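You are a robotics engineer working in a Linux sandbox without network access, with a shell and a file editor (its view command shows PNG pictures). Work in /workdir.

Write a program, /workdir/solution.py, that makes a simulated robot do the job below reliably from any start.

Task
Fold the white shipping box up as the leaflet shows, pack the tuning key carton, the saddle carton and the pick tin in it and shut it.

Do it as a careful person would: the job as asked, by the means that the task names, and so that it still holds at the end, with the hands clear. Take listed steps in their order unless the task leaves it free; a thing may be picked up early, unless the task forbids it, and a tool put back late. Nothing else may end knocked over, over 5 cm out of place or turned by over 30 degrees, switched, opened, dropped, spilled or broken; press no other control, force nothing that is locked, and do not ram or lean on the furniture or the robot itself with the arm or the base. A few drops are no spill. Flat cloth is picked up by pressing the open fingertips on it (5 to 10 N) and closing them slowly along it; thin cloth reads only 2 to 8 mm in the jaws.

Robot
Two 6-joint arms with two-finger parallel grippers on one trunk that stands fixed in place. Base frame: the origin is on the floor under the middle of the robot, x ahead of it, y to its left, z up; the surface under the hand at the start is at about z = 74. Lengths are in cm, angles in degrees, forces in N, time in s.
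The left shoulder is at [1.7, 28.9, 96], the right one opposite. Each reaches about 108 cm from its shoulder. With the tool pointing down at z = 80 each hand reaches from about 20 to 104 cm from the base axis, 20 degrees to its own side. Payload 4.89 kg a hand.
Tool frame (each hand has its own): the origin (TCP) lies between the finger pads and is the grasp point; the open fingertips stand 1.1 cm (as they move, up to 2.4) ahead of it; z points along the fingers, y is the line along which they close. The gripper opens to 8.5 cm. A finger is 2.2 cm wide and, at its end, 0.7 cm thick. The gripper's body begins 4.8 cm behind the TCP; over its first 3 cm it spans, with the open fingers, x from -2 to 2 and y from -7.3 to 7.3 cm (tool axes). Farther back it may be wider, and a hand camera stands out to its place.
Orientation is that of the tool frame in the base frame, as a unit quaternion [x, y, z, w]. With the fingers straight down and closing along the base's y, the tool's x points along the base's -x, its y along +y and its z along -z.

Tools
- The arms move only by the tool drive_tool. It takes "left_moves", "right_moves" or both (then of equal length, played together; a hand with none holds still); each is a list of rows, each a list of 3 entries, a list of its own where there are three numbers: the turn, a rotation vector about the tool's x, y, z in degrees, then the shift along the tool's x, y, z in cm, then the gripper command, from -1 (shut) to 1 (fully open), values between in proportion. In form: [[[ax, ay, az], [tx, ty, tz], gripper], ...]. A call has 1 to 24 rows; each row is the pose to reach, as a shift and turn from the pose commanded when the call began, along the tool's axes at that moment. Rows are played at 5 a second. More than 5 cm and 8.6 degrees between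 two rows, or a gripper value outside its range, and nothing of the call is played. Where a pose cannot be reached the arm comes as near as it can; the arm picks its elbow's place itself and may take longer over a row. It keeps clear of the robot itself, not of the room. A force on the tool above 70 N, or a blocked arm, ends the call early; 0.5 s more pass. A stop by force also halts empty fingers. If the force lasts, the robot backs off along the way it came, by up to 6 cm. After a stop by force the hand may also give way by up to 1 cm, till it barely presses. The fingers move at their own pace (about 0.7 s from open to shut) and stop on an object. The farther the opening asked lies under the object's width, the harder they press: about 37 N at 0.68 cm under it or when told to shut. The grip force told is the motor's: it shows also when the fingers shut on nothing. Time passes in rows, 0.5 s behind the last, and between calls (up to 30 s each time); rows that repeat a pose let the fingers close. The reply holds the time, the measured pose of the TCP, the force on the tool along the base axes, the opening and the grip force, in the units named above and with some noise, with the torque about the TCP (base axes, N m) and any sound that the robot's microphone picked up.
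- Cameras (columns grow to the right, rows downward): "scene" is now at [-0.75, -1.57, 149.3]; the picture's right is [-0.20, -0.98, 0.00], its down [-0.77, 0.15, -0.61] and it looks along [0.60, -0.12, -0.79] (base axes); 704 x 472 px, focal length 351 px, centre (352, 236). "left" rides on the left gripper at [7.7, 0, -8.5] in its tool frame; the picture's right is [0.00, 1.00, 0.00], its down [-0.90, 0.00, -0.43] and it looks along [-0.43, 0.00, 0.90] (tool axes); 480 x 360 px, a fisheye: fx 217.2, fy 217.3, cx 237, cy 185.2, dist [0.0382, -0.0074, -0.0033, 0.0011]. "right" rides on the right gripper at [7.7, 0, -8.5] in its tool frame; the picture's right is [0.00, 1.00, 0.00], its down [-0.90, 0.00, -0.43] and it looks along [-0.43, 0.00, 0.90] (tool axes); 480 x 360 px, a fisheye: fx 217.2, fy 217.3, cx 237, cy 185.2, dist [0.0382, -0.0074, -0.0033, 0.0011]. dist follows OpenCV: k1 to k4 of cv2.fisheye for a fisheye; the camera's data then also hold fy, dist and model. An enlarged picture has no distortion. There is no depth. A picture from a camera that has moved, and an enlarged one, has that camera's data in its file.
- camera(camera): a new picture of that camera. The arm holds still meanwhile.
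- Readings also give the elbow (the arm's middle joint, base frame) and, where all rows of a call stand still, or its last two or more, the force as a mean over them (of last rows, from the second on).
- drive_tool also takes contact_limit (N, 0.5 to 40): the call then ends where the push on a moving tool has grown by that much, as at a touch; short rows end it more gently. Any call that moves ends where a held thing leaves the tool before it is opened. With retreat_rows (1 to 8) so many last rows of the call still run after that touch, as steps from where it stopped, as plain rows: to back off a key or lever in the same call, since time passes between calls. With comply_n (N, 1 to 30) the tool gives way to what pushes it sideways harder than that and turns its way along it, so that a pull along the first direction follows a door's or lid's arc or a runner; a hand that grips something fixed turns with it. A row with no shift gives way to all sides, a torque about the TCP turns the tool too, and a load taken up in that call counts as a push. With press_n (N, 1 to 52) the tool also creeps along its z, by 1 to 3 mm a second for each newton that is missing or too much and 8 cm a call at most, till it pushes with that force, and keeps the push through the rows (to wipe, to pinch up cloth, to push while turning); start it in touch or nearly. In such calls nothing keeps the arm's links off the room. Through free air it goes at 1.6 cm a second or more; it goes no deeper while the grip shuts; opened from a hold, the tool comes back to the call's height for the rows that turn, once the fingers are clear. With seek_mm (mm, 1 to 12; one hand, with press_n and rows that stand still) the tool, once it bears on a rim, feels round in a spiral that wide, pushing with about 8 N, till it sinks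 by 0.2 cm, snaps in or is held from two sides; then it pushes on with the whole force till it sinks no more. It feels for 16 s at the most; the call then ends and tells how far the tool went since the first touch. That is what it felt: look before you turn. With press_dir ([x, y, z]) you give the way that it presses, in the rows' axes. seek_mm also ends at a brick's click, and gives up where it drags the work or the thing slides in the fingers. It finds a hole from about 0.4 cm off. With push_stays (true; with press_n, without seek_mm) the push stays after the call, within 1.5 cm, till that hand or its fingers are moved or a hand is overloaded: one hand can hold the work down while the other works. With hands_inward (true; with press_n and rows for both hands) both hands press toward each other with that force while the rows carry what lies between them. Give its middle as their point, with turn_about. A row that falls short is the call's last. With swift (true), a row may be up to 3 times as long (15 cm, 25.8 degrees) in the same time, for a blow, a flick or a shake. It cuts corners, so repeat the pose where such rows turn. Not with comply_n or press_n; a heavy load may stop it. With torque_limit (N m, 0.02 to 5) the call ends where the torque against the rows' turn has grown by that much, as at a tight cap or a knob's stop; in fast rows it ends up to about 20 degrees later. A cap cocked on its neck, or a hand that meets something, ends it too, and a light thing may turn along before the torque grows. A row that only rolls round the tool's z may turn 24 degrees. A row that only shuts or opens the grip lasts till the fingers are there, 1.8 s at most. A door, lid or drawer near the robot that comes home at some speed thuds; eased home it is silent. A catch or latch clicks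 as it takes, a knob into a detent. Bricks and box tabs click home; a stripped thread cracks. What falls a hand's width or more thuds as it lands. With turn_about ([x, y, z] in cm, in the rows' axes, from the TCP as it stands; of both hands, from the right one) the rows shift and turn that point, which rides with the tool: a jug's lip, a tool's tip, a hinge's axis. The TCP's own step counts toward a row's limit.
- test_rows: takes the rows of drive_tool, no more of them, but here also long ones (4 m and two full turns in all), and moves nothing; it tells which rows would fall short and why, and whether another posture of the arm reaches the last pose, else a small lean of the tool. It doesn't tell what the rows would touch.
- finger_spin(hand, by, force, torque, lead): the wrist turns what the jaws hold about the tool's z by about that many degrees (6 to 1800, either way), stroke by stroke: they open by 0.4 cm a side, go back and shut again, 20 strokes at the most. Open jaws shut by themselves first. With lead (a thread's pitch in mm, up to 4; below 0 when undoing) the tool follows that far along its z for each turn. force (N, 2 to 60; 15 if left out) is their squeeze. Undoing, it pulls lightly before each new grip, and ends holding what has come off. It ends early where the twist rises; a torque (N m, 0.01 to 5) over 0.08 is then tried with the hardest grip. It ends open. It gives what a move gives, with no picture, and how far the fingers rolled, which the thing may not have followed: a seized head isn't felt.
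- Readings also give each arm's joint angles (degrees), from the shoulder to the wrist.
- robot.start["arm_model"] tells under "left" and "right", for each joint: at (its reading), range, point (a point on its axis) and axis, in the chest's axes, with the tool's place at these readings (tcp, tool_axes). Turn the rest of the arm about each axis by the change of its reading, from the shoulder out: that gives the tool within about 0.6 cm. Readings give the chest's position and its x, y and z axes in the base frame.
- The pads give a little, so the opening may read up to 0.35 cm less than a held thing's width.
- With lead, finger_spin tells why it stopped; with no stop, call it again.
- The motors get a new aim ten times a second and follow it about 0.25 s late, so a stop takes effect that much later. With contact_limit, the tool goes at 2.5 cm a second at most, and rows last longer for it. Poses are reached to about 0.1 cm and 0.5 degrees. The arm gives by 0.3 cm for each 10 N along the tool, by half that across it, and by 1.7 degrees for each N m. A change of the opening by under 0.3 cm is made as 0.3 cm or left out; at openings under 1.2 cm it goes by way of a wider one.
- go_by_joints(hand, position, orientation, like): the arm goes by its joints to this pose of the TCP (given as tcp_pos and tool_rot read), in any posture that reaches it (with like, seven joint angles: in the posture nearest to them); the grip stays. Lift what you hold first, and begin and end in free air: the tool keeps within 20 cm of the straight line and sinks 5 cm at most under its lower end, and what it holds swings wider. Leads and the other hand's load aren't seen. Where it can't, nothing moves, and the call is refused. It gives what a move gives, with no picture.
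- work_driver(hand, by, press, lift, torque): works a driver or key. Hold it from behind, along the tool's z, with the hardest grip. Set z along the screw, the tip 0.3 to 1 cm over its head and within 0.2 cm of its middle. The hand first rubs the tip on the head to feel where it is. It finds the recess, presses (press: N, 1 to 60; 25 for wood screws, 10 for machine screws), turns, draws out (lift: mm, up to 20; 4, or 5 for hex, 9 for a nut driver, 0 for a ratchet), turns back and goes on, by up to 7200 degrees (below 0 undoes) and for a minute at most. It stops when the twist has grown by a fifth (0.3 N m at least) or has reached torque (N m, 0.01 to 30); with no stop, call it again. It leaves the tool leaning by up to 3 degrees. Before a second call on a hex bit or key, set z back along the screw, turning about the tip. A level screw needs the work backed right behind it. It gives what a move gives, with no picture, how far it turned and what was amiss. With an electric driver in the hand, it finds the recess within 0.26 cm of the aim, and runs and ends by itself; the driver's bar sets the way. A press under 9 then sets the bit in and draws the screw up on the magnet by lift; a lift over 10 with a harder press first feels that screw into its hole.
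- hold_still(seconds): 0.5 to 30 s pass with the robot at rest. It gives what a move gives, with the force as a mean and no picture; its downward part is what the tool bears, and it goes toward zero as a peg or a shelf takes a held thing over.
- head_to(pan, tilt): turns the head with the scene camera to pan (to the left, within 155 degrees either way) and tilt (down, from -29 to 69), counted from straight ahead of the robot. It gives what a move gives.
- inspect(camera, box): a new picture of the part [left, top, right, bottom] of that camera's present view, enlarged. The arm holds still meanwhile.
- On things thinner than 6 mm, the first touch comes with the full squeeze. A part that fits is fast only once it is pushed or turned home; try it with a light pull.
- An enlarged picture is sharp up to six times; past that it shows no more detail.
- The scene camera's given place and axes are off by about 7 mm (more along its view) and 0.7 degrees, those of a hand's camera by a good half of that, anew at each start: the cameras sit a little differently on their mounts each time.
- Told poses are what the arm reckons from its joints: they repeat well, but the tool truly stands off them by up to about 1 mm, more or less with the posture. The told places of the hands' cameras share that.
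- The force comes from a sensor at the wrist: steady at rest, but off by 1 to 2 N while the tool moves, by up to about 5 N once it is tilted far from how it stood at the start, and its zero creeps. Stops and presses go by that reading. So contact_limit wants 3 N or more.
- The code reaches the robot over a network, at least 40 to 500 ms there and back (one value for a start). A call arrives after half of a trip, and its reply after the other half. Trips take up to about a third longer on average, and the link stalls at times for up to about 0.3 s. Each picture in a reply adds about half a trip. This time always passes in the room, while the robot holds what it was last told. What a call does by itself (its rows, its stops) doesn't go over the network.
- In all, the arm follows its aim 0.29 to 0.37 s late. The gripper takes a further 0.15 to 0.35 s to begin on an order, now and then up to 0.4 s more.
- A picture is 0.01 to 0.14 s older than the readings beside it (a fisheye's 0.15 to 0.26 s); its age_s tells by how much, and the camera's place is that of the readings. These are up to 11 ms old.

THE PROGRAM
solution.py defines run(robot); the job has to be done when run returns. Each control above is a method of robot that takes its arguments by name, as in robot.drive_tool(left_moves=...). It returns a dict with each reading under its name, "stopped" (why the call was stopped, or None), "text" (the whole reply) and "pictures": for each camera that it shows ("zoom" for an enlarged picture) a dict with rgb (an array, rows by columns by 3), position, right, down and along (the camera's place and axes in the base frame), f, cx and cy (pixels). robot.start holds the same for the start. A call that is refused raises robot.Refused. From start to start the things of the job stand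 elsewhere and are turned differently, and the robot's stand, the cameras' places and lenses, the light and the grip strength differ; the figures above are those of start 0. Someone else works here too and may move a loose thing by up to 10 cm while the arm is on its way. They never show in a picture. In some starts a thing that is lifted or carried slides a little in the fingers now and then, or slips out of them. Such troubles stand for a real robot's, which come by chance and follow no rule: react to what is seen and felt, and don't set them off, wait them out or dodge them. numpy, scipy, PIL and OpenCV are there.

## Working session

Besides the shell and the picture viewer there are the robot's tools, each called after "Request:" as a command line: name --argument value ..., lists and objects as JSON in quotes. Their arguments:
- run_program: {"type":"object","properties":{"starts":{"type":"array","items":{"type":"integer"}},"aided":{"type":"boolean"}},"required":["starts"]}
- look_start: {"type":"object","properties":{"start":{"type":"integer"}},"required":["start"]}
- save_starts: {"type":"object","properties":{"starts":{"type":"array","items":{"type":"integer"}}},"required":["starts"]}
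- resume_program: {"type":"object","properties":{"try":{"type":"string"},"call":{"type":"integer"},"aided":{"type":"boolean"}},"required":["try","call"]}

Start 0 reads:
time_s: 0.0
left_tcp_pos: [54.81, 11.76, 98.62]
left_tool_rot: [0.0, 1.0, 0.0, 0.0]
left_contact_force: [0.0, 0.0, 0.0]
left_wrist_torque: [0.0, 0.0, 0.0]
left_width: 8.53
left_gripper_force: 0.1
left_joint angles: [18.3, 12.9, 0.0, 99.0, 111.9, 90.0, 18.3]
left_elbow: [14.78, 38.41, 137.41]
right_tcp_pos: [52.18, -28.9, 106.86]
right_tool_rot: [0.0, 1.0, 0.0, -0.001]
right_contact_force: [0.0, 0.0, 0.0]
right_wrist_torque: [0.0, 0.0, 0.0]
right_width: 8.53
right_gripper_force: 0.1
right_joint angles: [-0.4, -3.2, 0.0, 104.0, 100.7, 90.0, -0.3]
right_elbow: [3.59, -41.3, 138.41]
chest position: [-0.0, -0.01, 96.0]
chest axes: [[1.0, 0.0, 0.0], [0.0, 1.0, 0.0], [0.0, 0.0, 1.0]]
head pan, tilt: [-11.3, 52.1]
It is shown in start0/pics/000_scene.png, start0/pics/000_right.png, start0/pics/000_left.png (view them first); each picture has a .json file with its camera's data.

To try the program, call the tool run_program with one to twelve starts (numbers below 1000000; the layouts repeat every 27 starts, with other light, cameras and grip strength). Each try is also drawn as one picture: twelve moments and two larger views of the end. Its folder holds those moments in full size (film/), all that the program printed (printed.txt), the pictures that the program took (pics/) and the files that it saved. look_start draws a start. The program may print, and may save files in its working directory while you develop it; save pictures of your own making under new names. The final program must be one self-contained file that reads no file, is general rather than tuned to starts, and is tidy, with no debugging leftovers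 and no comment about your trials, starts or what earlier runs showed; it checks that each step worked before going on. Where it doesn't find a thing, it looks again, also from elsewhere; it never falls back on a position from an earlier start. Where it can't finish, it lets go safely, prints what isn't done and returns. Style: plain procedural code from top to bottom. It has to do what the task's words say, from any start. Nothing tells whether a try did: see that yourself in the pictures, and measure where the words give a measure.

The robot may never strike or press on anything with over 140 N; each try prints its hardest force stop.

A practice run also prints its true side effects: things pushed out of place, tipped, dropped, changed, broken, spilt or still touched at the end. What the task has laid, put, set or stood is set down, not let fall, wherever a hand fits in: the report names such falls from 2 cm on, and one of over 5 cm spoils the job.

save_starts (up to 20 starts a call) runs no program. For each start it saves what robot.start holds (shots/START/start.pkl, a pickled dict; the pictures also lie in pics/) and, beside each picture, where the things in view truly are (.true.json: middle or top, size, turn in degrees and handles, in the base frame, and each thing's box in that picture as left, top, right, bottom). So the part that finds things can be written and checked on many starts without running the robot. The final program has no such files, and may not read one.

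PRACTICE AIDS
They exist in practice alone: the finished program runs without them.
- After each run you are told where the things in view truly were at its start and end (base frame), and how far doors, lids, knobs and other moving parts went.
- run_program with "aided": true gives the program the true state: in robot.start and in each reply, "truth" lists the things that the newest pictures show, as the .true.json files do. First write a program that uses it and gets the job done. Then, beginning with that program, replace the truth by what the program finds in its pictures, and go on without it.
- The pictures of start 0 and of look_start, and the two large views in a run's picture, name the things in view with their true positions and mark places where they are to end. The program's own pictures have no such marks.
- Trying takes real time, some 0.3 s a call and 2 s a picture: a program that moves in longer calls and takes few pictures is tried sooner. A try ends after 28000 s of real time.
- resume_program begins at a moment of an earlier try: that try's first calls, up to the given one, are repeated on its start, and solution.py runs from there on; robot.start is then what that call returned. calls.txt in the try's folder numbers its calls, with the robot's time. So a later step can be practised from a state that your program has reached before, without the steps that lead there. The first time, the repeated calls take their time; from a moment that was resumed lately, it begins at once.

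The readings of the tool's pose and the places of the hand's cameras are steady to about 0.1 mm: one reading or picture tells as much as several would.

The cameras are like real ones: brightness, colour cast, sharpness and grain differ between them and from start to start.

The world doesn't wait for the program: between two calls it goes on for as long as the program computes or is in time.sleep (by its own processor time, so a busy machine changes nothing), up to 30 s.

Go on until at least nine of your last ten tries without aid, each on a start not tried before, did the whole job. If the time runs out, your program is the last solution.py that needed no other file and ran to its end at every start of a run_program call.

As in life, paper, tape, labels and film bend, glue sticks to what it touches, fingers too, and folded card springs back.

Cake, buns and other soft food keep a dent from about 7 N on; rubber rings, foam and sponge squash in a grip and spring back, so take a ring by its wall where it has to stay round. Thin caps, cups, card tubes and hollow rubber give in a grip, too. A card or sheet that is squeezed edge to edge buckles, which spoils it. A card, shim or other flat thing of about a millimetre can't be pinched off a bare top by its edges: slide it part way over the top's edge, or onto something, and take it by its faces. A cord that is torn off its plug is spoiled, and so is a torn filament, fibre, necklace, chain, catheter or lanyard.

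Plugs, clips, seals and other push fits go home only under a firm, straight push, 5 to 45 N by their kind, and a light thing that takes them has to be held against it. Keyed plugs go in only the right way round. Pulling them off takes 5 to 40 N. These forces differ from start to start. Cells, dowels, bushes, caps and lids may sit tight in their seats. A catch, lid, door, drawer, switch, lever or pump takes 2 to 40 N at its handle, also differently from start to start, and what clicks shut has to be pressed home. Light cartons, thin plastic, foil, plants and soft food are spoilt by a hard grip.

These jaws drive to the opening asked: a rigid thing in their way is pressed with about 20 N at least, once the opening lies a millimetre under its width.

```bash
cd /workdir; ls -laR . | head -100; nproc; free -g; python3 -V
```

```text
.:
total 16
drwxr-xr-x  4 agent agent 4096 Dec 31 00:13 .
drwxr-xr-x 22 root  root  4096 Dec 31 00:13 ..
drwxr-xr-x  2 agent agent 4096 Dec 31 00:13 pics
drwxr-xr-x  3 agent agent 4096 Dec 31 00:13 start0

./pics:
total 8
drwxr-xr-x 2 agent agent 4096 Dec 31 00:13 .
drwxr-xr-x 4 agent agent 4096 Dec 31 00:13 ..

./start0:
total 12
drwxr-xr-x 3 agent agent 4096 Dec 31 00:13 .
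drwxr-xr-x 4 agent agent 4096 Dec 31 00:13 ..
drwxr-xr-x 2 agent agent 4096 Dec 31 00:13 pics

./start0/pics:
total 984
drwxr-xr-x 2 agent agent   4096 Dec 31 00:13 .
drwxr-xr-x 3 agent agent   4096 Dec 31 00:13 ..
-rw-r--r-- 1 agent agent    271 Jan  1  1970 000_left.json
-rw-r--r-- 1 agent agent 243715 Jan  1  1970 000_left.png
-rw-r--r-- 1 agent agent    270 Jan  1  1970 000_right.json
-rw-r--r-- 1 agent agent 286144 Jan  1  1970 000_right.png
-rw-r--r-- 1 agent agent    195 Jan  1  1970 000_scene.json
-rw-r--r-- 1 agent agent 452279 Jan  1  1970 000_scene.png
2
               total        used        free      shared  buff/cache   available
Mem:               3           0           3           0           0           3
Swap:              0           0           0
Python 3.13.15
```

View /workdir/start0/pics/000_scene.png

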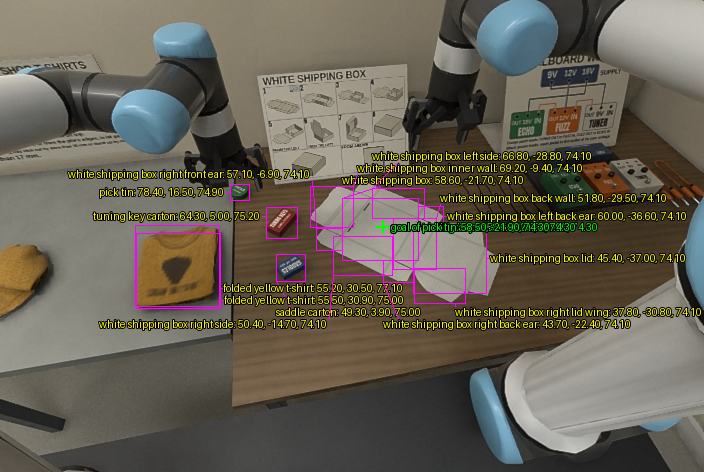

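View /workdir/start0/pics/000_right.png

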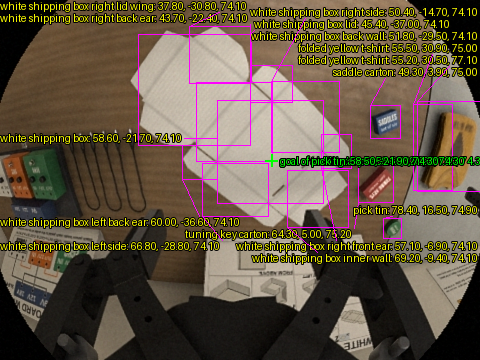

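View /workdir/start0/pics/000_left.png

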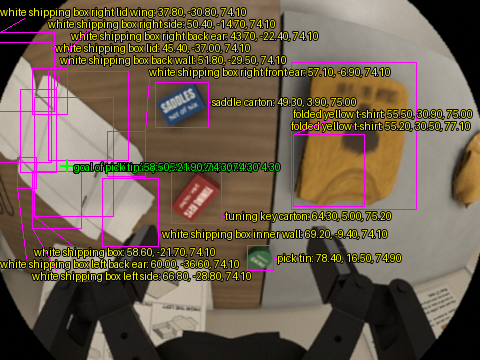

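```bash
cd /workdir; cat start0/pics/*.json; cat > solution.py <<'EOF'
import numpy as np, cv2
def run(robot):
    print({k:(v if k not in('pictures',) else list(v)) for k,v in robot.start.items()})
    for i,box in enumerate([[250,60,420,185],[255,75,340,135],[330,65,415,125],[255,115,340,175],[330,105,415,165],[300,170,510,310]]):
        r=robot.inspect(camera='scene',box=box)
        print(r['text'])
        print({k:v for k,v in r['pictures']['zoom'].items() if k!='rgb'}, r['pictures']['zoom']['rgb'].shape)
EOF
```

```text
{"position": [47.17, 11.71, 107.11], "right": [0.0002, 1.0, -0.0011], "down": [0.9028, 0.0003, 0.4299], "along": [0.4299, -0.0011, -0.9028], "f": 217.2, "cx": 237.0, "cy": 185.2, "fy": 217.3, "dist": [0.0382, -0.0074, -0.0033, 0.0011], "model": "fisheye", "age_s": 0.218}{"position": [44.48, -28.83, 115.38], "right": [0.0014, 1.0, -0.0005], "down": [0.9038, -0.001, 0.428], "along": [0.428, -0.0011, -0.9038], "f": 217.2, "cx": 237.0, "cy": 185.2, "fy": 217.3, "dist": [0.0382, -0.0074, -0.0033, 0.0011], "model": "fisheye", "age_s": 0.202}{"position": [-0.75, -1.57, 149.3], "right": [-0.1955, -0.9807, 0.0], "down": [-0.7734, 0.1542, -0.6149], "along": [0.603, -0.1202, -0.7886], "f": 351.1, "cx": 352.0, "cy": 236.0, "age_s": 0.078}
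```

Request:
run_program --starts '[0]' --aided true

```text
start 0: the program ran to its end; ended at 3 s after 6 calls; force stops 0; side effects: none; picture: runs/001_start0/film.png
truly, at the start (base frame, cm): white shipping box middle [58.6, -21.7, 74.1], turned 139.0 degrees; tuning key carton middle [64.3, 5.0, 75.2], turned -39.0 degrees; white shipping box inside top [58.5, -21.9, 74.3], turned 139.0 degrees; saddle carton middle [49.3, 3.9, 75.0], turned 115.0 degrees; pick tin middle [78.4, 16.5, 74.9], turned -131.0 degrees; folded yellow t-shirt middle [55.2, 30.5, 77.1], turned -89.0 degrees; folded yellow t-shirt middle [55.5, 30.9, 75.0], turned -91.0 degrees; white shipping box right front ear middle [57.1, -6.9, 74.1], turned to -0.0 degrees (shut 90.0, open 0.0); white shipping box back wall middle [51.8, -29.5, 74.1], turned to -0.0 degrees (shut 90.0, open 0.0); white shipping box lid middle [45.4, -37.0, 74.1], turned to 0.0 degrees (shut 90.0, open 0.0); white shipping box right back ear middle [43.7, -22.4, 74.1], turned to 0.0 degrees (shut 90.0, open 0.0); white shipping box left back ear middle [60.0, -36.6, 74.1], turned to 0.0 degrees (shut 90.0, open 0.0); white shipping box inner wall middle [69.2, -9.4, 74.1], turned to -0.0 degrees (shut 90.0, open 0.0); white shipping box right side middle [50.4, -14.7, 74.1], turned to -0.0 degrees (shut 90.0, open 0.0); white shipping box right lid wing middle [37.8, -30.8, 74.1], turned to 0.0 degrees (shut 90.0, open 0.0); white shipping box left side middle [66.8, -28.8, 74.1], turned to -0.0 degrees (shut 90.0, open 0.0)
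truly, at the end (base frame, cm): white shipping box middle [58.6, -21.7, 74.1], turned 139.0 degrees; tuning key carton middle [64.3, 5.0, 75.2], turned -39.0 degrees; white shipping box inside top [58.5, -21.9, 74.3], turned 139.0 degrees; saddle carton middle [49.3, 3.9, 75.0], turned 115.0 degrees; pick tin middle [78.4, 16.5, 74.9], turned -131.0 degrees; folded yellow t-shirt middle [55.2, 30.5, 77.1], turned -89.0 degrees; folded yellow t-shirt middle [55.5, 30.9, 75.0], turned -91.0 degrees; white shipping box right front ear middle [57.1, -6.9, 74.1], turned to -0.0 degrees (shut 90.0, open 0.0); white shipping box back wall middle [51.8, -29.5, 74.1], turned to -0.0 degrees (shut 90.0, open 0.0); white shipping box lid middle [45.4, -37.0, 74.1], turned to 0.0 degrees (shut 90.0, open 0.0); white shipping box right back ear middle [43.7, -22.4, 74.1], turned to 0.0 degrees (shut 90.0, open 0.0); white shipping box left back ear middle [60.0, -36.6, 74.1], turned to 0.0 degrees (shut 90.0, open 0.0); white shipping box inner wall middle [69.2, -9.4, 74.1], turned to -0.0 degrees (shut 90.0, open 0.0); white shipping box right side middle [50.4, -14.7, 74.1], turned to -0.0 degrees (shut 90.0, open 0.0); white shipping box right lid wing middle [37.8, -30.8, 74.1], turned to 0.0 degrees (shut 90.0, open 0.0); white shipping box left side middle [66.8, -28.8, 74.1], turned to -0.0 degrees (shut 90.0, open 0.0)
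truly, parts that move: white shipping box right front ear turns from 90 (shut) to 0 (open) degrees: -0 at the start, -0 to -0 on the way, -0 at the end; white shipping box back wall turns from 90 (shut) to 0 (open) degrees: -0 at the start, -0 to -0 on the way, -0 at the end; white shipping box lid turns from 90 (shut) to 0 (open) degrees: 0 at the start, 0 to 0 on the way, 0 at the end; white shipping box right back ear turns from 90 (shut) to 0 (open) degrees: 0 at the start, 0 to 0 on the way, 0 at the end; white shipping box left back ear turns from 90 (shut) to 0 (open) degrees: 0 at the start, 0 to 0 on the way, 0 at the end; white shipping box inner wall turns from 90 (shut) to 0 (open) degrees: -0 at the start, -0 to -0 on the way, -0 at the end; white shipping box right side turns from 90 (shut) to 0 (open) degrees: -0 at the start, -0 to -0 on the way, -0 at the end; white shipping box right lid wing turns from 90 (shut) to 0 (open) degrees: 0 at the start, 0 to 0 on the way, 0 at the end
0, -0.0003], [0.0003, -0.0003, -1.0]]}, 'right': {'at': [-0.37, -3.19, 0.0, 104.01, 100.73, 89.98, -0.34], 'range': [[-170.0, 170.0], [-95.0, 112.0], [0.0, 0.0], [2.0, 164.0], [-66.0, 273.0], [-170.0, 170.0], [-175.0, 175.0]], 'point': [[6.0, -42.0, 0.0], [6.09, -28.2, 0.0], [6.09, -28.2, 0.0], [3.64, -41.28, 42.43], [42.14, -41.54, 35.08], [42.23, -28.84, 35.08], [52.21, -28.9, 25.06]], 'axis': [[0.0, 0.0, 1.0], [0.0065, 1.0, 0.0], [0.0, 0.0, 0.0], [0.0065, 1.0, 0.0], [-0.0065, -1.0, 0.0], [-1.0, 0.0065, 0.0016], [-0.0016, 0.0003, -1.0]], 'slides': [False, False, False, False, False, False, False], 'tcp': [52.19, -28.89, 10.85], 'tool_axes': [[-1.0, 0.0006, 0.0016], [0.0006, 1.0, 0.0003], [-0.0016, 0.0003, -1.0]]}}}
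3.78 times; it has an f, cx and cy of its own
{'position': array([ -0.74,  -1.57, 149.3 ]), 'right': array([-0.1955, -0.9807,  0.    ]), 'down': array([-0.7734,  0.1542, -0.6149]), 'along': array([ 0.603 , -0.1202, -0.7886]), 'f': 1325.8, 'cx': 416.2, 'cy': 664.6, 'age_s': 0.074} (472, 704, 3)
7.87 times; it has an f, cx and cy of its own
{'position': array([ -0.74,  -1.57, 149.3 ]), 'right': array([-0.1955, -0.9807,  0.    ]), 'down': array([-0.7734,  0.1542, -0.6149]), 'along': array([ 0.603 , -0.1202, -0.7886]), 'f': 2762.1, 'cx': 780.7, 'cy': 1266.5, 'age_s': 0.102} (472, 704, 3)
7.87 times; it has an f, cx and cy of its own
{'position': array([ -0.74,  -1.57, 149.3 ]), 'right': array([-0.1955, -0.9807,  0.    ]), 'down': array([-0.7734,  0.1542, -0.6149]), 'along': array([ 0.603 , -0.1202, -0.7886]), 'f': 2762.1, 'cx': 190.7, 'cy': 1345.2, 'age_s': 0.085} (472, 704, 3)
7.87 times; it has an f, cx and cy of its own
{'position': array([ -0.74,  -1.57, 149.3 ]), 'right': array([-0.1955, -0.9807,  0.    ]), 'down': array([-0.7734,  0.1542, -0.6149]), 'along': array([ 0.603 , -0.1202, -0.7886]), 'f': 2762.1, 'cx': 780.7, 'cy': 951.9, 'age_s': 0.079} (472, 704, 3)
7.87 times; it has an f, cx and cy of its own
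{'position': array([ -0.74,  -1.57, 149.3 ]), 'right': array([-0.1955, -0.9807,  0.    ]), 'down': array([-0.7734,  0.1542, -0.6149]), 'along': array([ 0.603 , -0.1202, -0.7886]), 'f': 2762.1, 'cx': 190.7, 'cy': 1030.5, 'age_s': 0.083} (472, 704, 3)
3.35 times; it has an f, cx and cy of its own
{'position': array([ -0.74,  -1.57, 149.3 ]), 'right': array([-0.1955, -0.9807,  0.    ]), 'down': array([-0.7734,  0.1542, -0.6149]), 'along': array([ 0.603 , -0.1202, -0.7886]), 'f': 1177.0, 'cx': 174.3, 'cy': 222.6, 'age_s': 0.087} (472, 704, 3)
```

Request:
save_starts --starts '[0,1,2,3,4,5,6,7,8,9,10,11,12,13,14,15,16,17,18,19]'

```text
shots/0: start.pkl, pics/000_scene.true.json, pics/000_right.true.json, pics/000_left.true.json
shots/1: start.pkl, pics/000_scene.true.json, pics/000_right.true.json, pics/000_left.true.json
shots/2: start.pkl, pics/000_scene.true.json, pics/000_right.true.json, pics/000_left.true.json
shots/3: start.pkl, pics/000_scene.true.json, pics/000_right.true.json, pics/000_left.true.json
shots/4: start.pkl, pics/000_scene.true.json, pics/000_right.true.json, pics/000_left.true.json
shots/5: start.pkl, pics/000_scene.true.json, pics/000_right.true.json, pics/000_left.true.json
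shots/6: start.pkl, pics/000_scene.true.json, pics/000_right.true.json, pics/000_left.true.json
shots/7: start.pkl, pics/000_scene.true.json, pics/000_right.true.json, pics/000_left.true.json
shots/8: start.pkl, pics/000_scene.true.json, pics/000_right.true.json, pics/000_left.true.json
shots/9: start.pkl, pics/000_scene.true.json, pics/000_right.true.json, pics/000_left.true.json
shots/10: start.pkl, pics/000_scene.true.json, pics/000_right.true.json, pics/000_left.true.json
shots/11: start.pkl, pics/000_scene.true.json, pics/000_right.true.json, pics/000_left.true.json
shots/12: start.pkl, pics/000_scene.true.json, pics/000_right.true.json, pics/000_left.true.json
shots/13: start.pkl, pics/000_scene.true.json, pics/000_right.true.json, pics/000_left.true.json
shots/14: start.pkl, pics/000_scene.true.json, pics/000_right.true.json, pics/000_left.true.json
shots/15: start.pkl, pics/000_scene.true.json, pics/000_right.true.json, pics/000_left.true.json
shots/16: start.pkl, pics/000_scene.true.json, pics/000_right.true.json, pics/000_left.true.json
shots/17: start.pkl, pics/000_scene.true.json, pics/000_right.true.json, pics/000_left.true.json
shots/18: start.pkl, pics/000_scene.true.json, pics/000_right.true.json, pics/000_left.true.json
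shots/19: start.pkl, pics/000_scene.true.json, pics/000_right.true.json, pics/000_left.true.json
```

```bash
cd /workdir; ls -R runs/001_start0 shots/0; cat runs/001_start0/printed.txt | head -c 9000; echo; cat shots/0/pics/000_scene.true.json
```

```text
runs/001_start0:
calls.txt
film
film.png
pics
printed.txt
solution.py

runs/001_start0/film:
00_0s.png
01_0s.png
02_0s.png
03_0s.png
04_0s.png
05_0s.png
06_3s.png
07_3s.png
08_3s.png
09_3s.png
10_3s.png
11_3s.png

runs/001_start0/pics:
000_left.json
000_left.png
000_right.json
000_right.png
000_scene.json
000_scene.png
001_zoom.json
001_zoom.png
002_zoom.json
002_zoom.png
003_zoom.json
003_zoom.png
004_zoom.json
004_zoom.png
005_zoom.json
005_zoom.png
006_zoom.json
006_zoom.png

shots/0:
pics
start.pkl

shots/0/pics:
000_left.json
000_left.png
000_left.true.json
000_right.json
000_right.png
000_right.true.json
000_scene.json
000_scene.png
000_scene.true.json
{'stopped': None, 'text': 'time_s: 0.0\nleft_tcp_pos: [54.81, 11.76, 98.62]\nleft_tool_rot: [0.0, 1.0, 0.0, 0.0]\nleft_contact_force: [0.0, 0.0, 0.0]\nleft_wrist_torque: [0.0, 0.0, 0.0]\nleft_width: 8.53\nleft_gripper_force: 0.1\nleft_joint angles: [18.3, 12.9, 0.0, 99.0, 111.9, 90.0, 18.3]\nleft_elbow: [14.78, 38.41, 137.41]\nright_tcp_pos: [52.18, -28.9, 106.86]\nright_tool_rot: [0.0, 1.0, 0.0, -0.001]\nright_contact_force: [0.0, 0.0, 0.0]\nright_wrist_torque: [0.0, 0.0, 0.0]\nright_width: 8.53\nright_gripper_force: 0.1\nright_joint angles: [-0.4, -3.2, 0.0, 104.0, 100.7, 90.0, -0.3]\nright_elbow: [3.59, -41.3, 138.41]\nchest position: [-0.0, -0.01, 96.0]\nchest axes: [[1.0, 0.0, 0.0], [0.0, 1.0, 0.0], [0.0, 0.0, 1.0]]\nhead pan, tilt: [-11.3, 52.1]', 'time_s': 0.0, 'left_tcp_pos': [54.81, 11.76, 98.62], 'left_tool_rot': [0.0, 1.0, 0.0, 0.0], 'left_contact_force':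 [0.0, 0.0, 0.0], 'left_wrist_torque': [0.0, 0.0, 0.0], 'left_width': 8.53, 'left_gripper_force': 0.1, 'left_joint angles': [18.3, 12.9, 0.0, 99.0, 111.9, 90.0, 18.3], 'left_elbow': [14.78, 38.41, 137.41], 'right_tcp_pos': [52.18, -28.9, 106.86], 'right_tool_rot': [0.0, 1.0, 0.0, -0.001], 'right_contact_force': [0.0, 0.0, 0.0], 'right_wrist_torque': [0.0, 0.0, 0.0], 'right_width': 8.53, 'right_gripper_force': 0.1, 'right_joint angles': [-0.4, -3.2, 0.0, 104.0, 100.7, 90.0, -0.3], 'right_elbow': [3.59, -41.3, 138.41], 'chest position': [-0.0, -0.01, 96.0], 'chest axes': [[1.0, 0.0, 0.0], [0.0, 1.0, 0.0], [0.0, 0.0, 1.0]], 'head pan, tilt': [-11.3, 52.1], 'truth': [{'name': 'white shipping box', 'centre': [58.6, -21.7, 74.1], 'size': [16.3, 15.3, 0.3], 'yaw': 139.0, 'tilt': 0, 'foot_top_z': [74.0, 74.3]}, {'name': 'tuning key carton', 'centre': [64.3, 5.0, 75.2], 'size': [8.0, 4.5, 2.4], 'yaw': -39.0, 'tilt': 0, 'foot_top_z': [74.0, 76.4]}, {'name': 'white shipping box inside', 'top': [58.5, -21.9, 74.3], 'size': [13.6, 11.6], 'yaw': 139.0}, {'name': 'saddle carton', 'centre': [49.3, 3.9, 75.0], 'size': [6.0, 4.0, 2.0], 'yaw': 115.0, 'tilt': 0, 'foot_top_z': [74.0, 76.0]}, {'name': 'pick tin', 'centre': [78.4, 16.5, 74.9], 'size': [5.2, 5.2, 1.9], 'yaw': -131.0, 'tilt': 0, 'foot_top_z': [74.0, 75.9]}, {'name': 'folded yellow t-shirt', 'centre': [55.2, 30.5, 77.1], 'size': [18.9, 22.9, 2.1], 'yaw': -89.0, 'tilt': 0, 'foot_top_z': [75.8, 78.3]}, {'name': 'folded yellow t-shirt', 'centre': [55.5, 30.9, 75.0], 'size': [18.9, 22.9, 2.1], 'yaw': -91.0, 'tilt': 0, 'foot_top_z': [73.8, 76.2]}, {'name': 'white shipping box right front ear', 'centre': [57.1, -6.9, 74.1], 'handles': [[58.9, -5.5, 74.1]], 'moves': 'turns', 'axis': [0.76, -0.65, 0.0], 'pivot': [55.1, -9.1, 74.1], 'now':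 -0.0, 'shut_open': [90.0, 0.0]}, {'name': 'white shipping box back wall', 'centre': [51.8, -29.5, 74.1], 'moves': 'turns', 'axis': [-0.76, 0.65, 0.0], 'pivot': [53.6, -27.5, 74.1], 'now': -0.0, 'shut_open': [90.0, 0.0]}, {'name': 'white shipping box lid', 'centre': [45.4, -37.0, 74.1], 'moves': 'turns', 'axis': [-0.76, 0.65, 0.0], 'pivot': [50.1, -31.5, 74.1], 'now': 0.0, 'shut_open': [90.0, 0.0]}, {'name': 'white shipping box right back ear', 'centre': [43.7, -22.4, 74.1], 'handles': [[42.5, -24.4, 74.1]], 'moves': 'turns', 'axis': [-0.76, 0.65, 0.0], 'pivot': [45.6, -20.2, 74.1], 'now': 0.0, 'shut_open': [90.0, 0.0]}, {'name': 'white shipping box left back ear', 'centre': [60.0, -36.6, 74.1], 'handles': [[57.8, -37.6, 74.1]], 'moves': 'turns', 'axis': [-0.76, 0.65, 0.0], 'pivot': [62.0, -34.4, 74.1], 'now': 0.0, 'shut_open': [90.0, 0.0]}, {'name': 'white shipping box inner wall', 'centre': [69.2, -9.4, 74.1], 'handles': [[70.4, -8.1, 74.1]], 'moves': 'turns', 'axis': [0.76, -0.65, 0.0], 'pivot': [67.5, -11.4, 74.1], 'now': -0.0, 'shut_open': [90.0, 0.0]}, {'name': 'white shipping box right side', 'centre': [50.4, -14.7, 74.1], 'moves': 'turns', 'axis': [0.65, 0.76, 0.0], 'pivot': [52.4, -16.4, 74.1], 'now': -0.0, 'shut_open': [90.0, 0.0]}, {'name': 'white shipping box right lid wing', 'centre': [37.8, -30.8, 74.1], 'handles': [[35.8, -30.7, 74.1]], 'moves': 'turns', 'axis': [0.65, 0.76, 0.0], 'pivot': [39.6, -31.9, 74.1], 'now': 0.0, 'shut_open': [90.0, 0.0]}, {'name': 'white shipping box left side', 'centre': [66.8, -28.8, 74.1], 'moves': 'turns', 'axis': [-0.65, -0.76, 0.0], 'pivot': [64.7, -27.1, 74.1], 'now': -0.0, 'shut_open': [90.0, 0.0]}], 'pictures': ['scene', 'right', 'left'], 'arm_model': {'left': {'at': [18.27, 12.87, 0.0, 99.02, 111.92, 89.99, 18.29], 'range':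 [[-170.0, 170.0], [-95.0, 112.0], [0.0, 0.0], [2.0, 164.0], [-66.0, 273.0], [-170.0, 170.0], [-175.0, 175.0]], 'point': [[6.0, 42.0, 0.0], [1.67, 28.9, 0.0], [1.67, 28.9, 0.0], [14.77, 38.37, 41.43], [49.31, 26.96, 26.81], [45.33, 14.9, 26.81], [54.83, 11.76, 16.82]], 'axis': [[0.0, 0.0, -1.0], [0.3136, 0.9496, 0.0], [0.0, 0.0, 0.0], [0.3136, 0.9496, 0.0], [-0.3136, -0.9496, 0.0], [0.9496, -0.3136, 0.0004], [-0.0003, 0.0003, 1.0]], 'slides': [False, False, False, False, False, False, False], 'tcp': [54.83, 11.76, 2.61], 'tool_axes': [[-1.0, -0.0004, -0.0003], [-0.0004, 1.0, -0.0003], [0.0003, -0.0003, -1.0]]}, 'right': {'at': [-0.37, -3.19, 0.0, 104.01, 100.73, 89.98, -0.34], 'range': [[-170.0, 170.0], [-95.0, 112.0], [0.0, 0.0], [2.0, 164.0], [-66.0, 273.0], [-170.0, 170.0], [-175.0, 175.0]], 'point': [[6.0, -42.0, 0.0], [6.09, -28.2, 0.0], [6.09, -28.2, 0.0], [3.64, -41.28, 42.43], [42.14, -41.54, 35.08], [42.23, -28.84, 35.08], [52.21, -28.9, 25.06]], 'axis': [[0.0, 0.0, 1.0], [0.0065, 1.0, 0.0], [0.0, 0.0, 0.0], [0.0065, 1.0, 0.0], [-0.0065, -1.0, 0.0], [-1.0, 0.0065, 0.0016], [-0.0016, 0.0003, -1.0]], 'slides': [False, False, False, False, False, False, False], 'tcp': [52.19, -28.89, 10.85], 'tool_axes': [[-1.0, 0.0006, 0.0016], [0.0006, 1.0, 0.0003], [-0.0016, 0.0003, -1.0]]}}}
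3.78 times; it has an f, cx and cy of its own
{'position': array([ -0.74,  -1.57, 149.3 ]), 'right': array([-0.1955, -0.9807,  0.    ]), 'down': array([-0.7734,  0.1542, -0.6149]), 'along': array([ 0.603 , -0.1202, -0.7886]), 'f': 1325.8, 'cx': 416.2, 'cy': 664.6, 'age_s': 0.074} (472, 704, 3)
7.87 times; it has an f, cx and cy of its own
{'position': array([ -0.74,  -1.57, 149.3 ]), 'right': array([-0.1955, -0.9807,  0.    ]), 'down': array([-0.7734,  0.1542, -0.6149]), 'along': array([ 0.603 , -0.1202, -0.7886]), 'f': 2762.1, 'cx': 780.7, 'cy': 1266.5, 'age_s': 0.102} (472, 704, 3)
7.87 times; it has an f, cx and cy of its own
{'position': array([ -0.74,  -1.57, 149.3 ]), 'right': array([-0.1955, -0.9807,  0.    ]), 'down': array([-0.7734,  0.1542, -0.6149]), 'along': array([ 0.603 , -0.1202, -0.7886]), 'f': 2762.1, 'cx': 190.7, 'cy': 1345.2, 'age_s': 0.085} (472, 704, 3)
7.87 times; it has an f, cx and cy of its own
{'position': array([ -0.74,  -1.57, 149.3 ]), 'right': array([-0.1955, -0.9807,  0.    ]), 'down': array([-0.7734,  0.1542, -0.6149]), 'along': array([ 0.603 , -0.1202, -0.7886]), 'f': 2762.1, 'cx': 780.7, 'cy': 951.9, 'age_s': 0.079} (472, 704, 3)
7.87 times; it has an f, cx and cy of its own
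{'position': array([ -0.74,  -1.57, 149.3 ]), 'right': array([-0.1955, -0.9807,  0.    ]), 'down': array([-0.7734,  0.1542, -0.6149]), 'along': array([ 0.603 , -0.1202, -0.7886]), 'f': 2762.1, 'cx': 190.7, 'cy': 1030.5, 'age_s': 0.083} (472, 704, 3)
3.35 times; it has an f, cx and cy of its own
{'position': array([ -0.74,  -1.57, 149.3 ]), 'right': array([-0.1955, -0.9807,  0.    ]), 'down': array([-0.7734,  0.1542, -0.6149]), 'along': array([ 0.603 , -0.1202, -0.7886]), 'f': 1177.0, 'cx': 174.3, 'cy': 222.6, 'age_s': 0.087} (472, 704, 3)

{"time_s": 0.0, "things": [{"name": "white shipping box", "centre": [58.6, -21.7, 74.1], "size": [16.3, 15.3, 0.3], "yaw": 139.0, "tilt": 0, "foot_top_z": [74.0, 74.3], "box": [342, 198, 418, 260]}, {"name": "tuning key carton", "centre": [64.3, 5.0, 75.2], "size": [8.0, 4.5, 2.4], "yaw": -39.0, "tilt": 0, "foot_top_z": [74.0, 76.4], "box": [266, 207, 297, 238]}, {"name": "white shipping box inside", "top": [58.5, -21.9, 74.3], "size": [13.6, 11.6], "yaw": 139.0}, {"name": "saddle carton", "centre": [49.3, 3.9, 75.0], "size": [6.0, 4.0, 2.0], "yaw": 115.0, "tilt": 0, "foot_top_z": [74.0, 76.0], "box": [276, 254, 305, 281]}, {"name": "pick tin", "centre": [78.4, 16.5, 74.9], "size": [5.2, 5.2, 1.9], "yaw": -131.0, "tilt": 0, "foot_top_z": [74.0, 75.9], "box": [230, 184, 249, 200]}, {"name": "folded yellow t-shirt", "centre": [55.2, 30.5, 77.1], "size": [18.9, 22.9, 2.1], "yaw": -89.0, "tilt": 0, "foot_top_z": [75.8, 78.3], "box": [135, 225, 219, 306]}, {"name": "folded yellow t-shirt", "centre": [55.5, 30.9, 75.0], "size": [18.9, 22.9, 2.1], "yaw": -91.0, "tilt": 0, "foot_top_z": [73.8, 76.2], "box": [136, 233, 220, 308]}, {"name": "white shipping box right front ear", "centre": [57.1, -6.9, 74.1], "handles": [[58.9, -5.5, 74.1]], "moves":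 "turns", "axis": [0.76, -0.65, 0.0], "pivot": [55.1, -9.1, 74.1], "now": -0.0, "shut_open": [90.0, 0.0], "box": [316, 228, 342, 250]}, {"name": "white shipping box back wall", "centre": [51.8, -29.5, 74.1], "moves": "turns", "axis": [-0.76, 0.65, 0.0], "pivot": [53.6, -27.5, 74.1], "now": -0.0, "shut_open": [90.0, 0.0], "box": [393, 218, 436, 269]}, {"name": "white shipping box lid", "centre": [45.4, -37.0, 74.1], "moves": "turns", "axis": [-0.76, 0.65, 0.0], "pivot": [50.1, -31.5, 74.1], "now": 0.0, "shut_open": [90.0, 0.0], "box": [413, 227, 486, 293]}, {"name": "white shipping box right back ear", "centre": [43.7, -22.4, 74.1], "handles": [[42.5, -24.4, 74.1]], "moves": "turns", "axis": [-0.76, 0.65, 0.0], "pivot": [45.6, -20.2, 74.1], "now": 0.0, "shut_open": [90.0, 0.0], "box": [383, 260, 413, 282]}, {"name": "white shipping box left back ear", "centre": [60.0, -36.6, 74.1], "handles": [[57.8, -37.6, 74.1]], "moves": "turns", "axis": [-0.76, 0.65, 0.0], "pivot": [62.0, -34.4, 74.1], "now": 0.0, "shut_open": [90.0, 0.0], "box": [418, 206, 443, 226]}, {"name": "white shipping box inner wall", "centre": [69.2, -9.4, 74.1], "handles": [[70.4, -8.1, 74.1]], "moves": "turns", "axis": [0.76, -0.65, 0.0], "pivot": [67.5, -11.4, 74.1], "now": -0.0, "shut_open": [90.0, 0.0], "box": [310, 186, 353, 227]}, {"name": "white shipping box right side", "centre": [50.4, -14.7, 74.1], "moves": "turns", "axis": [0.65, 0.76, 0.0], "pivot": [52.4, -16.4, 74.1], "now": -0.0, "shut_open": [90.0, 0.0], "box": [333, 236, 392, 275]}, {"name": "white shipping box right lid wing", "centre": [37.8, -30.8, 74.1], "handles": [[35.8, -30.7, 74.1]], "moves": "turns", "axis": [0.65, 0.76, 0.0], "pivot": [39.6, -31.9, 74.1], "now": 0.0, "shut_open": [90.0, 0.0], "box": [414, 268, 465, 303]}, {"name":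 "white shipping box left side", "centre": [66.8, -28.8, 74.1], "moves": "turns", "axis": [-0.65, -0.76, 0.0], "pivot": [64.7, -27.1, 74.1], "now": -0.0, "shut_open": [90.0, 0.0], "box": [372, 188, 424, 218]}]}
```

View /workdir/runs/001_start0/pics/001_zoom.png

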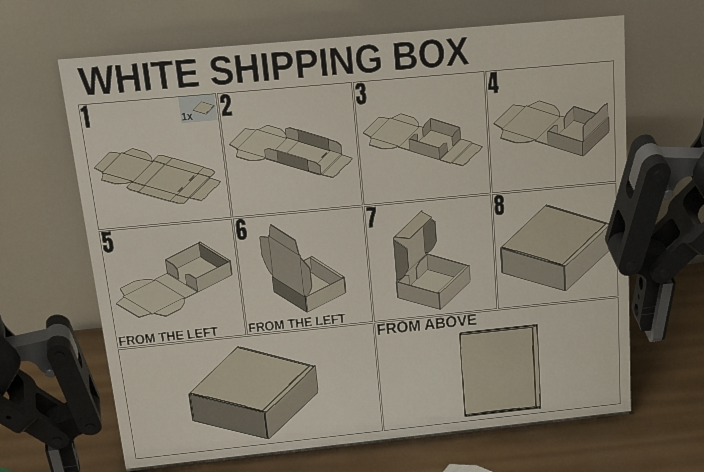

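View /workdir/runs/001_start0/pics/002_zoom.png

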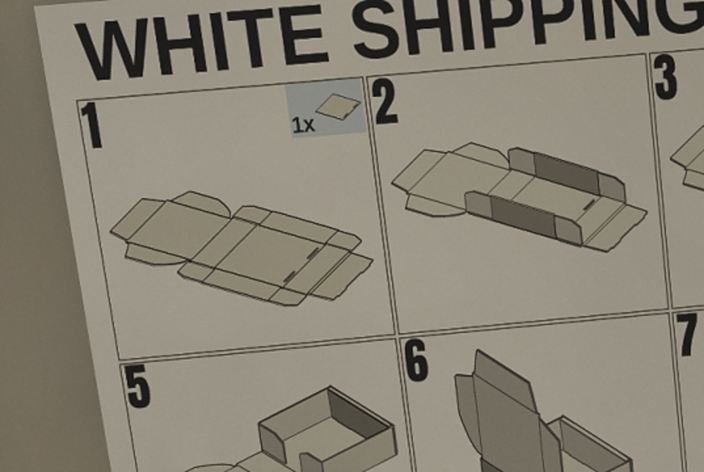

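View /workdir/runs/001_start0/pics/003_zoom.png

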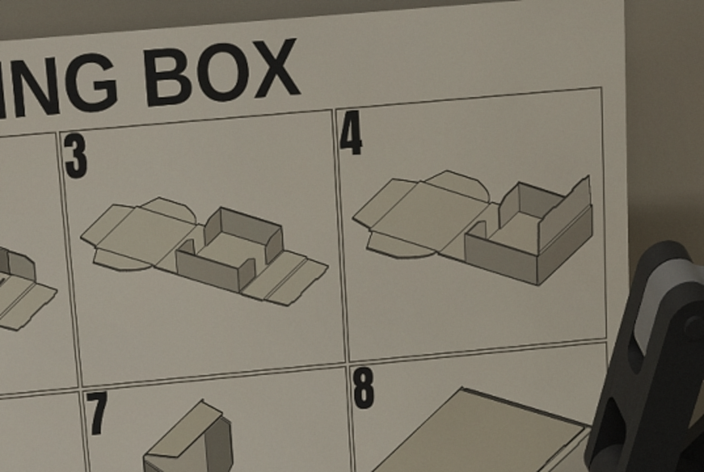

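View /workdir/runs/001_start0/pics/004_zoom.png

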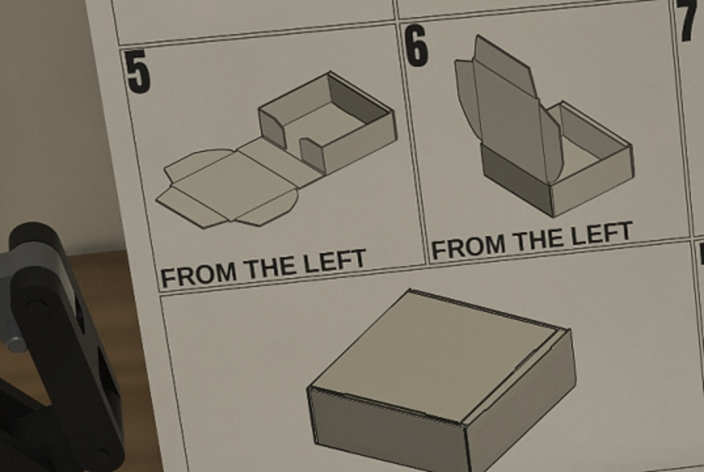

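View /workdir/runs/001_start0/pics/005_zoom.png

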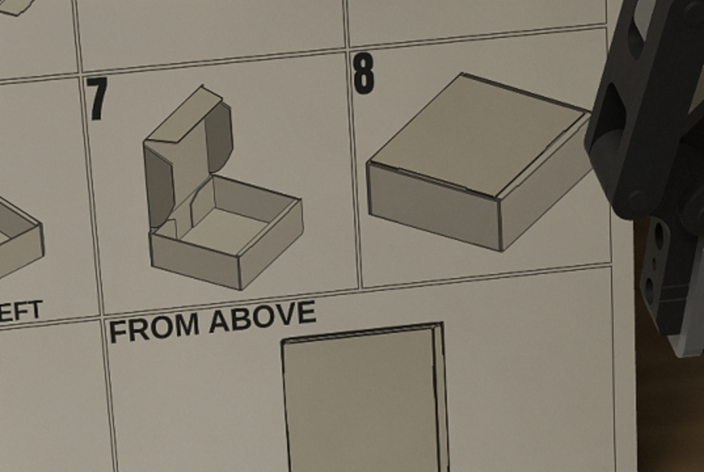

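View /workdir/runs/001_start0/pics/006_zoom.png

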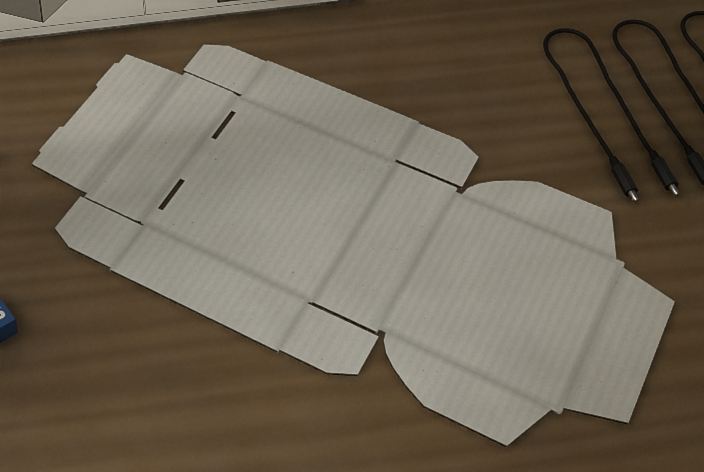

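View /workdir/runs/001_start0/film.png

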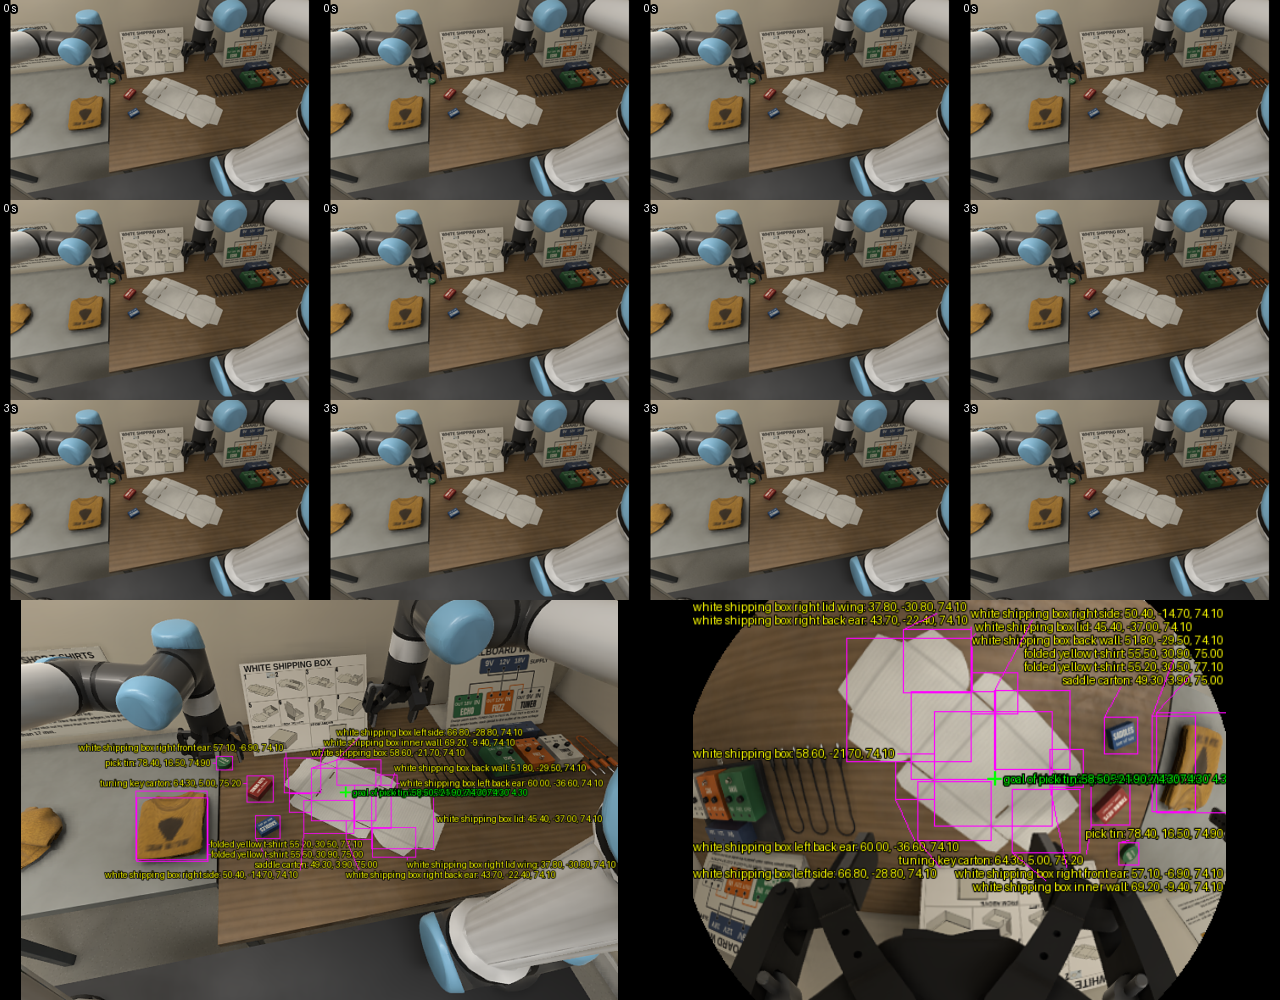

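```bash
cd /workdir; cat > /tmp/m.py <<'EOF'
import json,glob,pickle,numpy as np,cv2
ims=[]
for s in range(20):
    st=pickle.load(open(f'shots/{s}/start.pkl','rb'))
    th={}
    for c in ['scene','left','right']:
        for t in json.load(open(f'shots/{s}/pics/000_{c}.true.json'))['things']:
            th[t['name']]=t
    print(s, 'L',st['left_tcp_pos'],'R',st['right_tcp_pos'],st['head pan, tilt'],st['chest position'])
    for n,t in th.items():
        if 'moves' in t: continue
        print('    ',n,t.get('centre',t.get('top')),t['size'],t['yaw'])
    ims.append(st['pictures']['scene']['rgb'])
for k in range(0,20,6):
    sub=ims[k:k+6]
    while len(sub)<6: sub.append(np.zeros_like(ims[0]))
    g=np.vstack([np.hstack(sub[i:i+2]) for i in (0,2,4)])
    cv2.imwrite(f'/tmp/g{k//6}.png',g[...,::-1])
EOF
python3 /tmp/m.py
```

```text
0 L [54.81, 11.76, 98.62] R [52.18, -28.9, 106.86] [-11.3, 52.1] [-0.0, -0.01, 96.0]
     white shipping box [58.6, -21.7, 74.1] [16.3, 15.3, 0.3] 139.0
     tuning key carton [64.3, 5.0, 75.2] [8.0, 4.5, 2.4] -39.0
     white shipping box inside [58.5, -21.9, 74.3] [13.6, 11.6] 139.0
     saddle carton [49.3, 3.9, 75.0] [6.0, 4.0, 2.0] 115.0
     pick tin [78.4, 16.5, 74.9] [5.2, 5.2, 1.9] -131.0
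     folded yellow t-shirt [55.5, 30.9, 75.0] [18.9, 22.9, 2.1] -91.0
1 L [58.6, 21.95, 98.94] R [52.35, -19.85, 106.19] [-4.6, 53.3] [0.01, -0.0, 96.0]
     white shipping box [58.8, -9.7, 74.1] [16.3, 15.3, 0.3] 172.0
     tuning key carton [43.0, 4.2, 75.2] [8.0, 4.5, 2.4] 114.0
     white shipping box inside [58.8, -9.9, 74.3] [13.6, 11.6] 172.0
     saddle carton [67.4, 16.8, 75.0] [6.0, 4.0, 2.0] 165.0
     pick tin [78.7, 15.8, 74.9] [5.2, 5.2, 1.9] -1.0
     folded yellow t-shirt [55.5, 35.9, 75.0] [18.9, 22.9, 2.1] -91.0
2 L [52.94, 18.54, 106.11] R [56.74, -34.83, 103.36] [-1.3, 49.0] [-0.0, -0.01, 96.0]
     white shipping box [66.1, -17.9, 74.1] [16.3, 15.3, 0.3] 49.0
     tuning key carton [51.1, 11.8, 75.2] [8.0, 4.5, 2.4] 18.0
     white shipping box inside [66.0, -17.8, 74.3] [13.6, 11.6] 49.0
     saddle carton [84.1, 0.7, 75.0] [6.0, 4.0, 2.0] 84.0
     pick tin [78.1, 11.9, 74.9] [5.2, 5.2, 1.9] 86.0
     folded yellow t-shirt [65.5, 31.0, 75.0] [18.9, 22.9, 2.1] -91.0
     black power plug [64.4, -54.4, 74.6] [1.2, 1.2, 4.8] -90.0
3 L [52.84, 18.74, 99.91] R [71.78, -29.08, 97.47] [-1.5, 44.7] [0.02, 0.01, 96.01]
     white shipping box [73.6, -12.7, 74.1] [16.3, 15.3, 0.3] 167.0
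     tuning key carton [62.0, 7.0, 75.2] [8.0, 4.5, 2.4] 110.0
     white shipping box inside [73.6, -12.9, 74.3] [13.6, 11.6] 167.0
     saddle carton [82.4, 14.7, 75.0] [6.0, 4.0, 2.0] 3.0
     pick tin [92.1, 7.6, 74.9] [5.2, 5.2, 1.9] 133.0
     folded yellow t-shirt [70.2, 30.6, 77.1] [18.9, 22.9, 2.1] -89.0
     black power plug [69.4, -50.8, 74.6] [1.2, 1.2, 4.8] -90.0
4 L [62.42, 23.57, 103.69] R [55.79, -31.88, 107.37] [-2.7, 51.3] [-0.0, 0.0, 95.99]
     white shipping box [52.2, -14.4, 74.1] [16.3, 15.3, 0.3] -150.0
     tuning key carton [54.5, 11.6, 75.2] [8.0, 4.5, 2.4] 115.0
     white shipping box inside [52.3, -14.5, 74.3] [13.6, 11.6] -150.0
     saddle carton [65.2, 10.1, 75.0] [6.0, 4.0, 2.0] -106.0
     pick tin [74.3, 11.3, 74.9] [5.2, 5.2, 1.9] -135.0
     folded yellow t-shirt [55.5, 31.0, 75.0] [18.9, 22.9, 2.1] -91.0
     black power plug [54.4, -50.8, 74.6] [1.2, 1.2, 4.8] -90.0
5 L [64.63, 30.92, 107.98] R [59.96, -14.33, 104.47] [2.8, 49.0] [0.02, -0.01, 95.99]
     white shipping box [59.5, -7.2, 74.1] [16.3, 15.3, 0.3] 117.0
     tuning key carton [61.8, 20.5, 75.2] [8.0, 4.5, 2.4] 5.0
     white shipping box inside [59.4, -7.3, 74.3] [13.6, 11.6] 117.0
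     saddle carton [77.5, 16.8, 75.0] [6.0, 4.0, 2.0] -30.0
     pick tin [76.2, 26.7, 74.9] [5.2, 5.2, 1.9] -115.0
     folded yellow t-shirt [55.2, 40.5, 77.1] [18.9, 22.9, 2.1] -89.0
6 L [60.49, 24.17, 103.08] R [65.74, -37.37, 98.32] [-19.6, 44.8] [0.02, 0.0, 96.02]
     white shipping box [59.1, -12.6, 74.1] [16.3, 15.3, 0.3] 106.0
     tuning key carton [62.5, 9.3, 75.2] [8.0, 4.5, 2.4] 98.0
     white shipping box inside [58.9, -12.7, 74.3] [13.6, 11.6] 106.0
     saddle carton [70.4, 9.3, 75.0] [6.0, 4.0, 2.0] 173.0
     pick tin [82.8, 3.4, 74.9] [5.2, 5.2, 1.9] 80.0
     black power plug [69.4, -61.2, 74.6] [1.2, 1.2, 4.8] -90.0
     folded yellow t-shirt [70.5, 30.9, 75.0] [18.9, 22.9, 2.1] -91.0Traceback (most recent call last):
  File "/tmp/m.py", line 12, in <module>
    print('    ',n,t.get('centre',t.get('top')),t['size'],t['yaw'])
                                                ~^^^^^^^^
KeyError: 'size'
```

View /tmp/g0.png

```text
The path /tmp/g0.png does not exist. Please provide a valid path.
```

Request:
save_starts --starts '[20,21,22,23,24,25,26]'

```text
shots/20: start.pkl, pics/000_scene.true.json, pics/000_right.true.json, pics/000_left.true.json
shots/21: start.pkl, pics/000_scene.true.json, pics/000_right.true.json, pics/000_left.true.json
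shots/22: start.pkl, pics/000_scene.true.json, pics/000_right.true.json, pics/000_left.true.json
shots/23: start.pkl, pics/000_scene.true.json, pics/000_right.true.json, pics/000_left.true.json
shots/24: start.pkl, pics/000_scene.true.json, pics/000_right.true.json, pics/000_left.true.json
shots/25: start.pkl, pics/000_scene.true.json, pics/000_right.true.json, pics/000_left.true.json
shots/26: start.pkl, pics/000_scene.true.json, pics/000_right.true.json, pics/000_left.true.json
```

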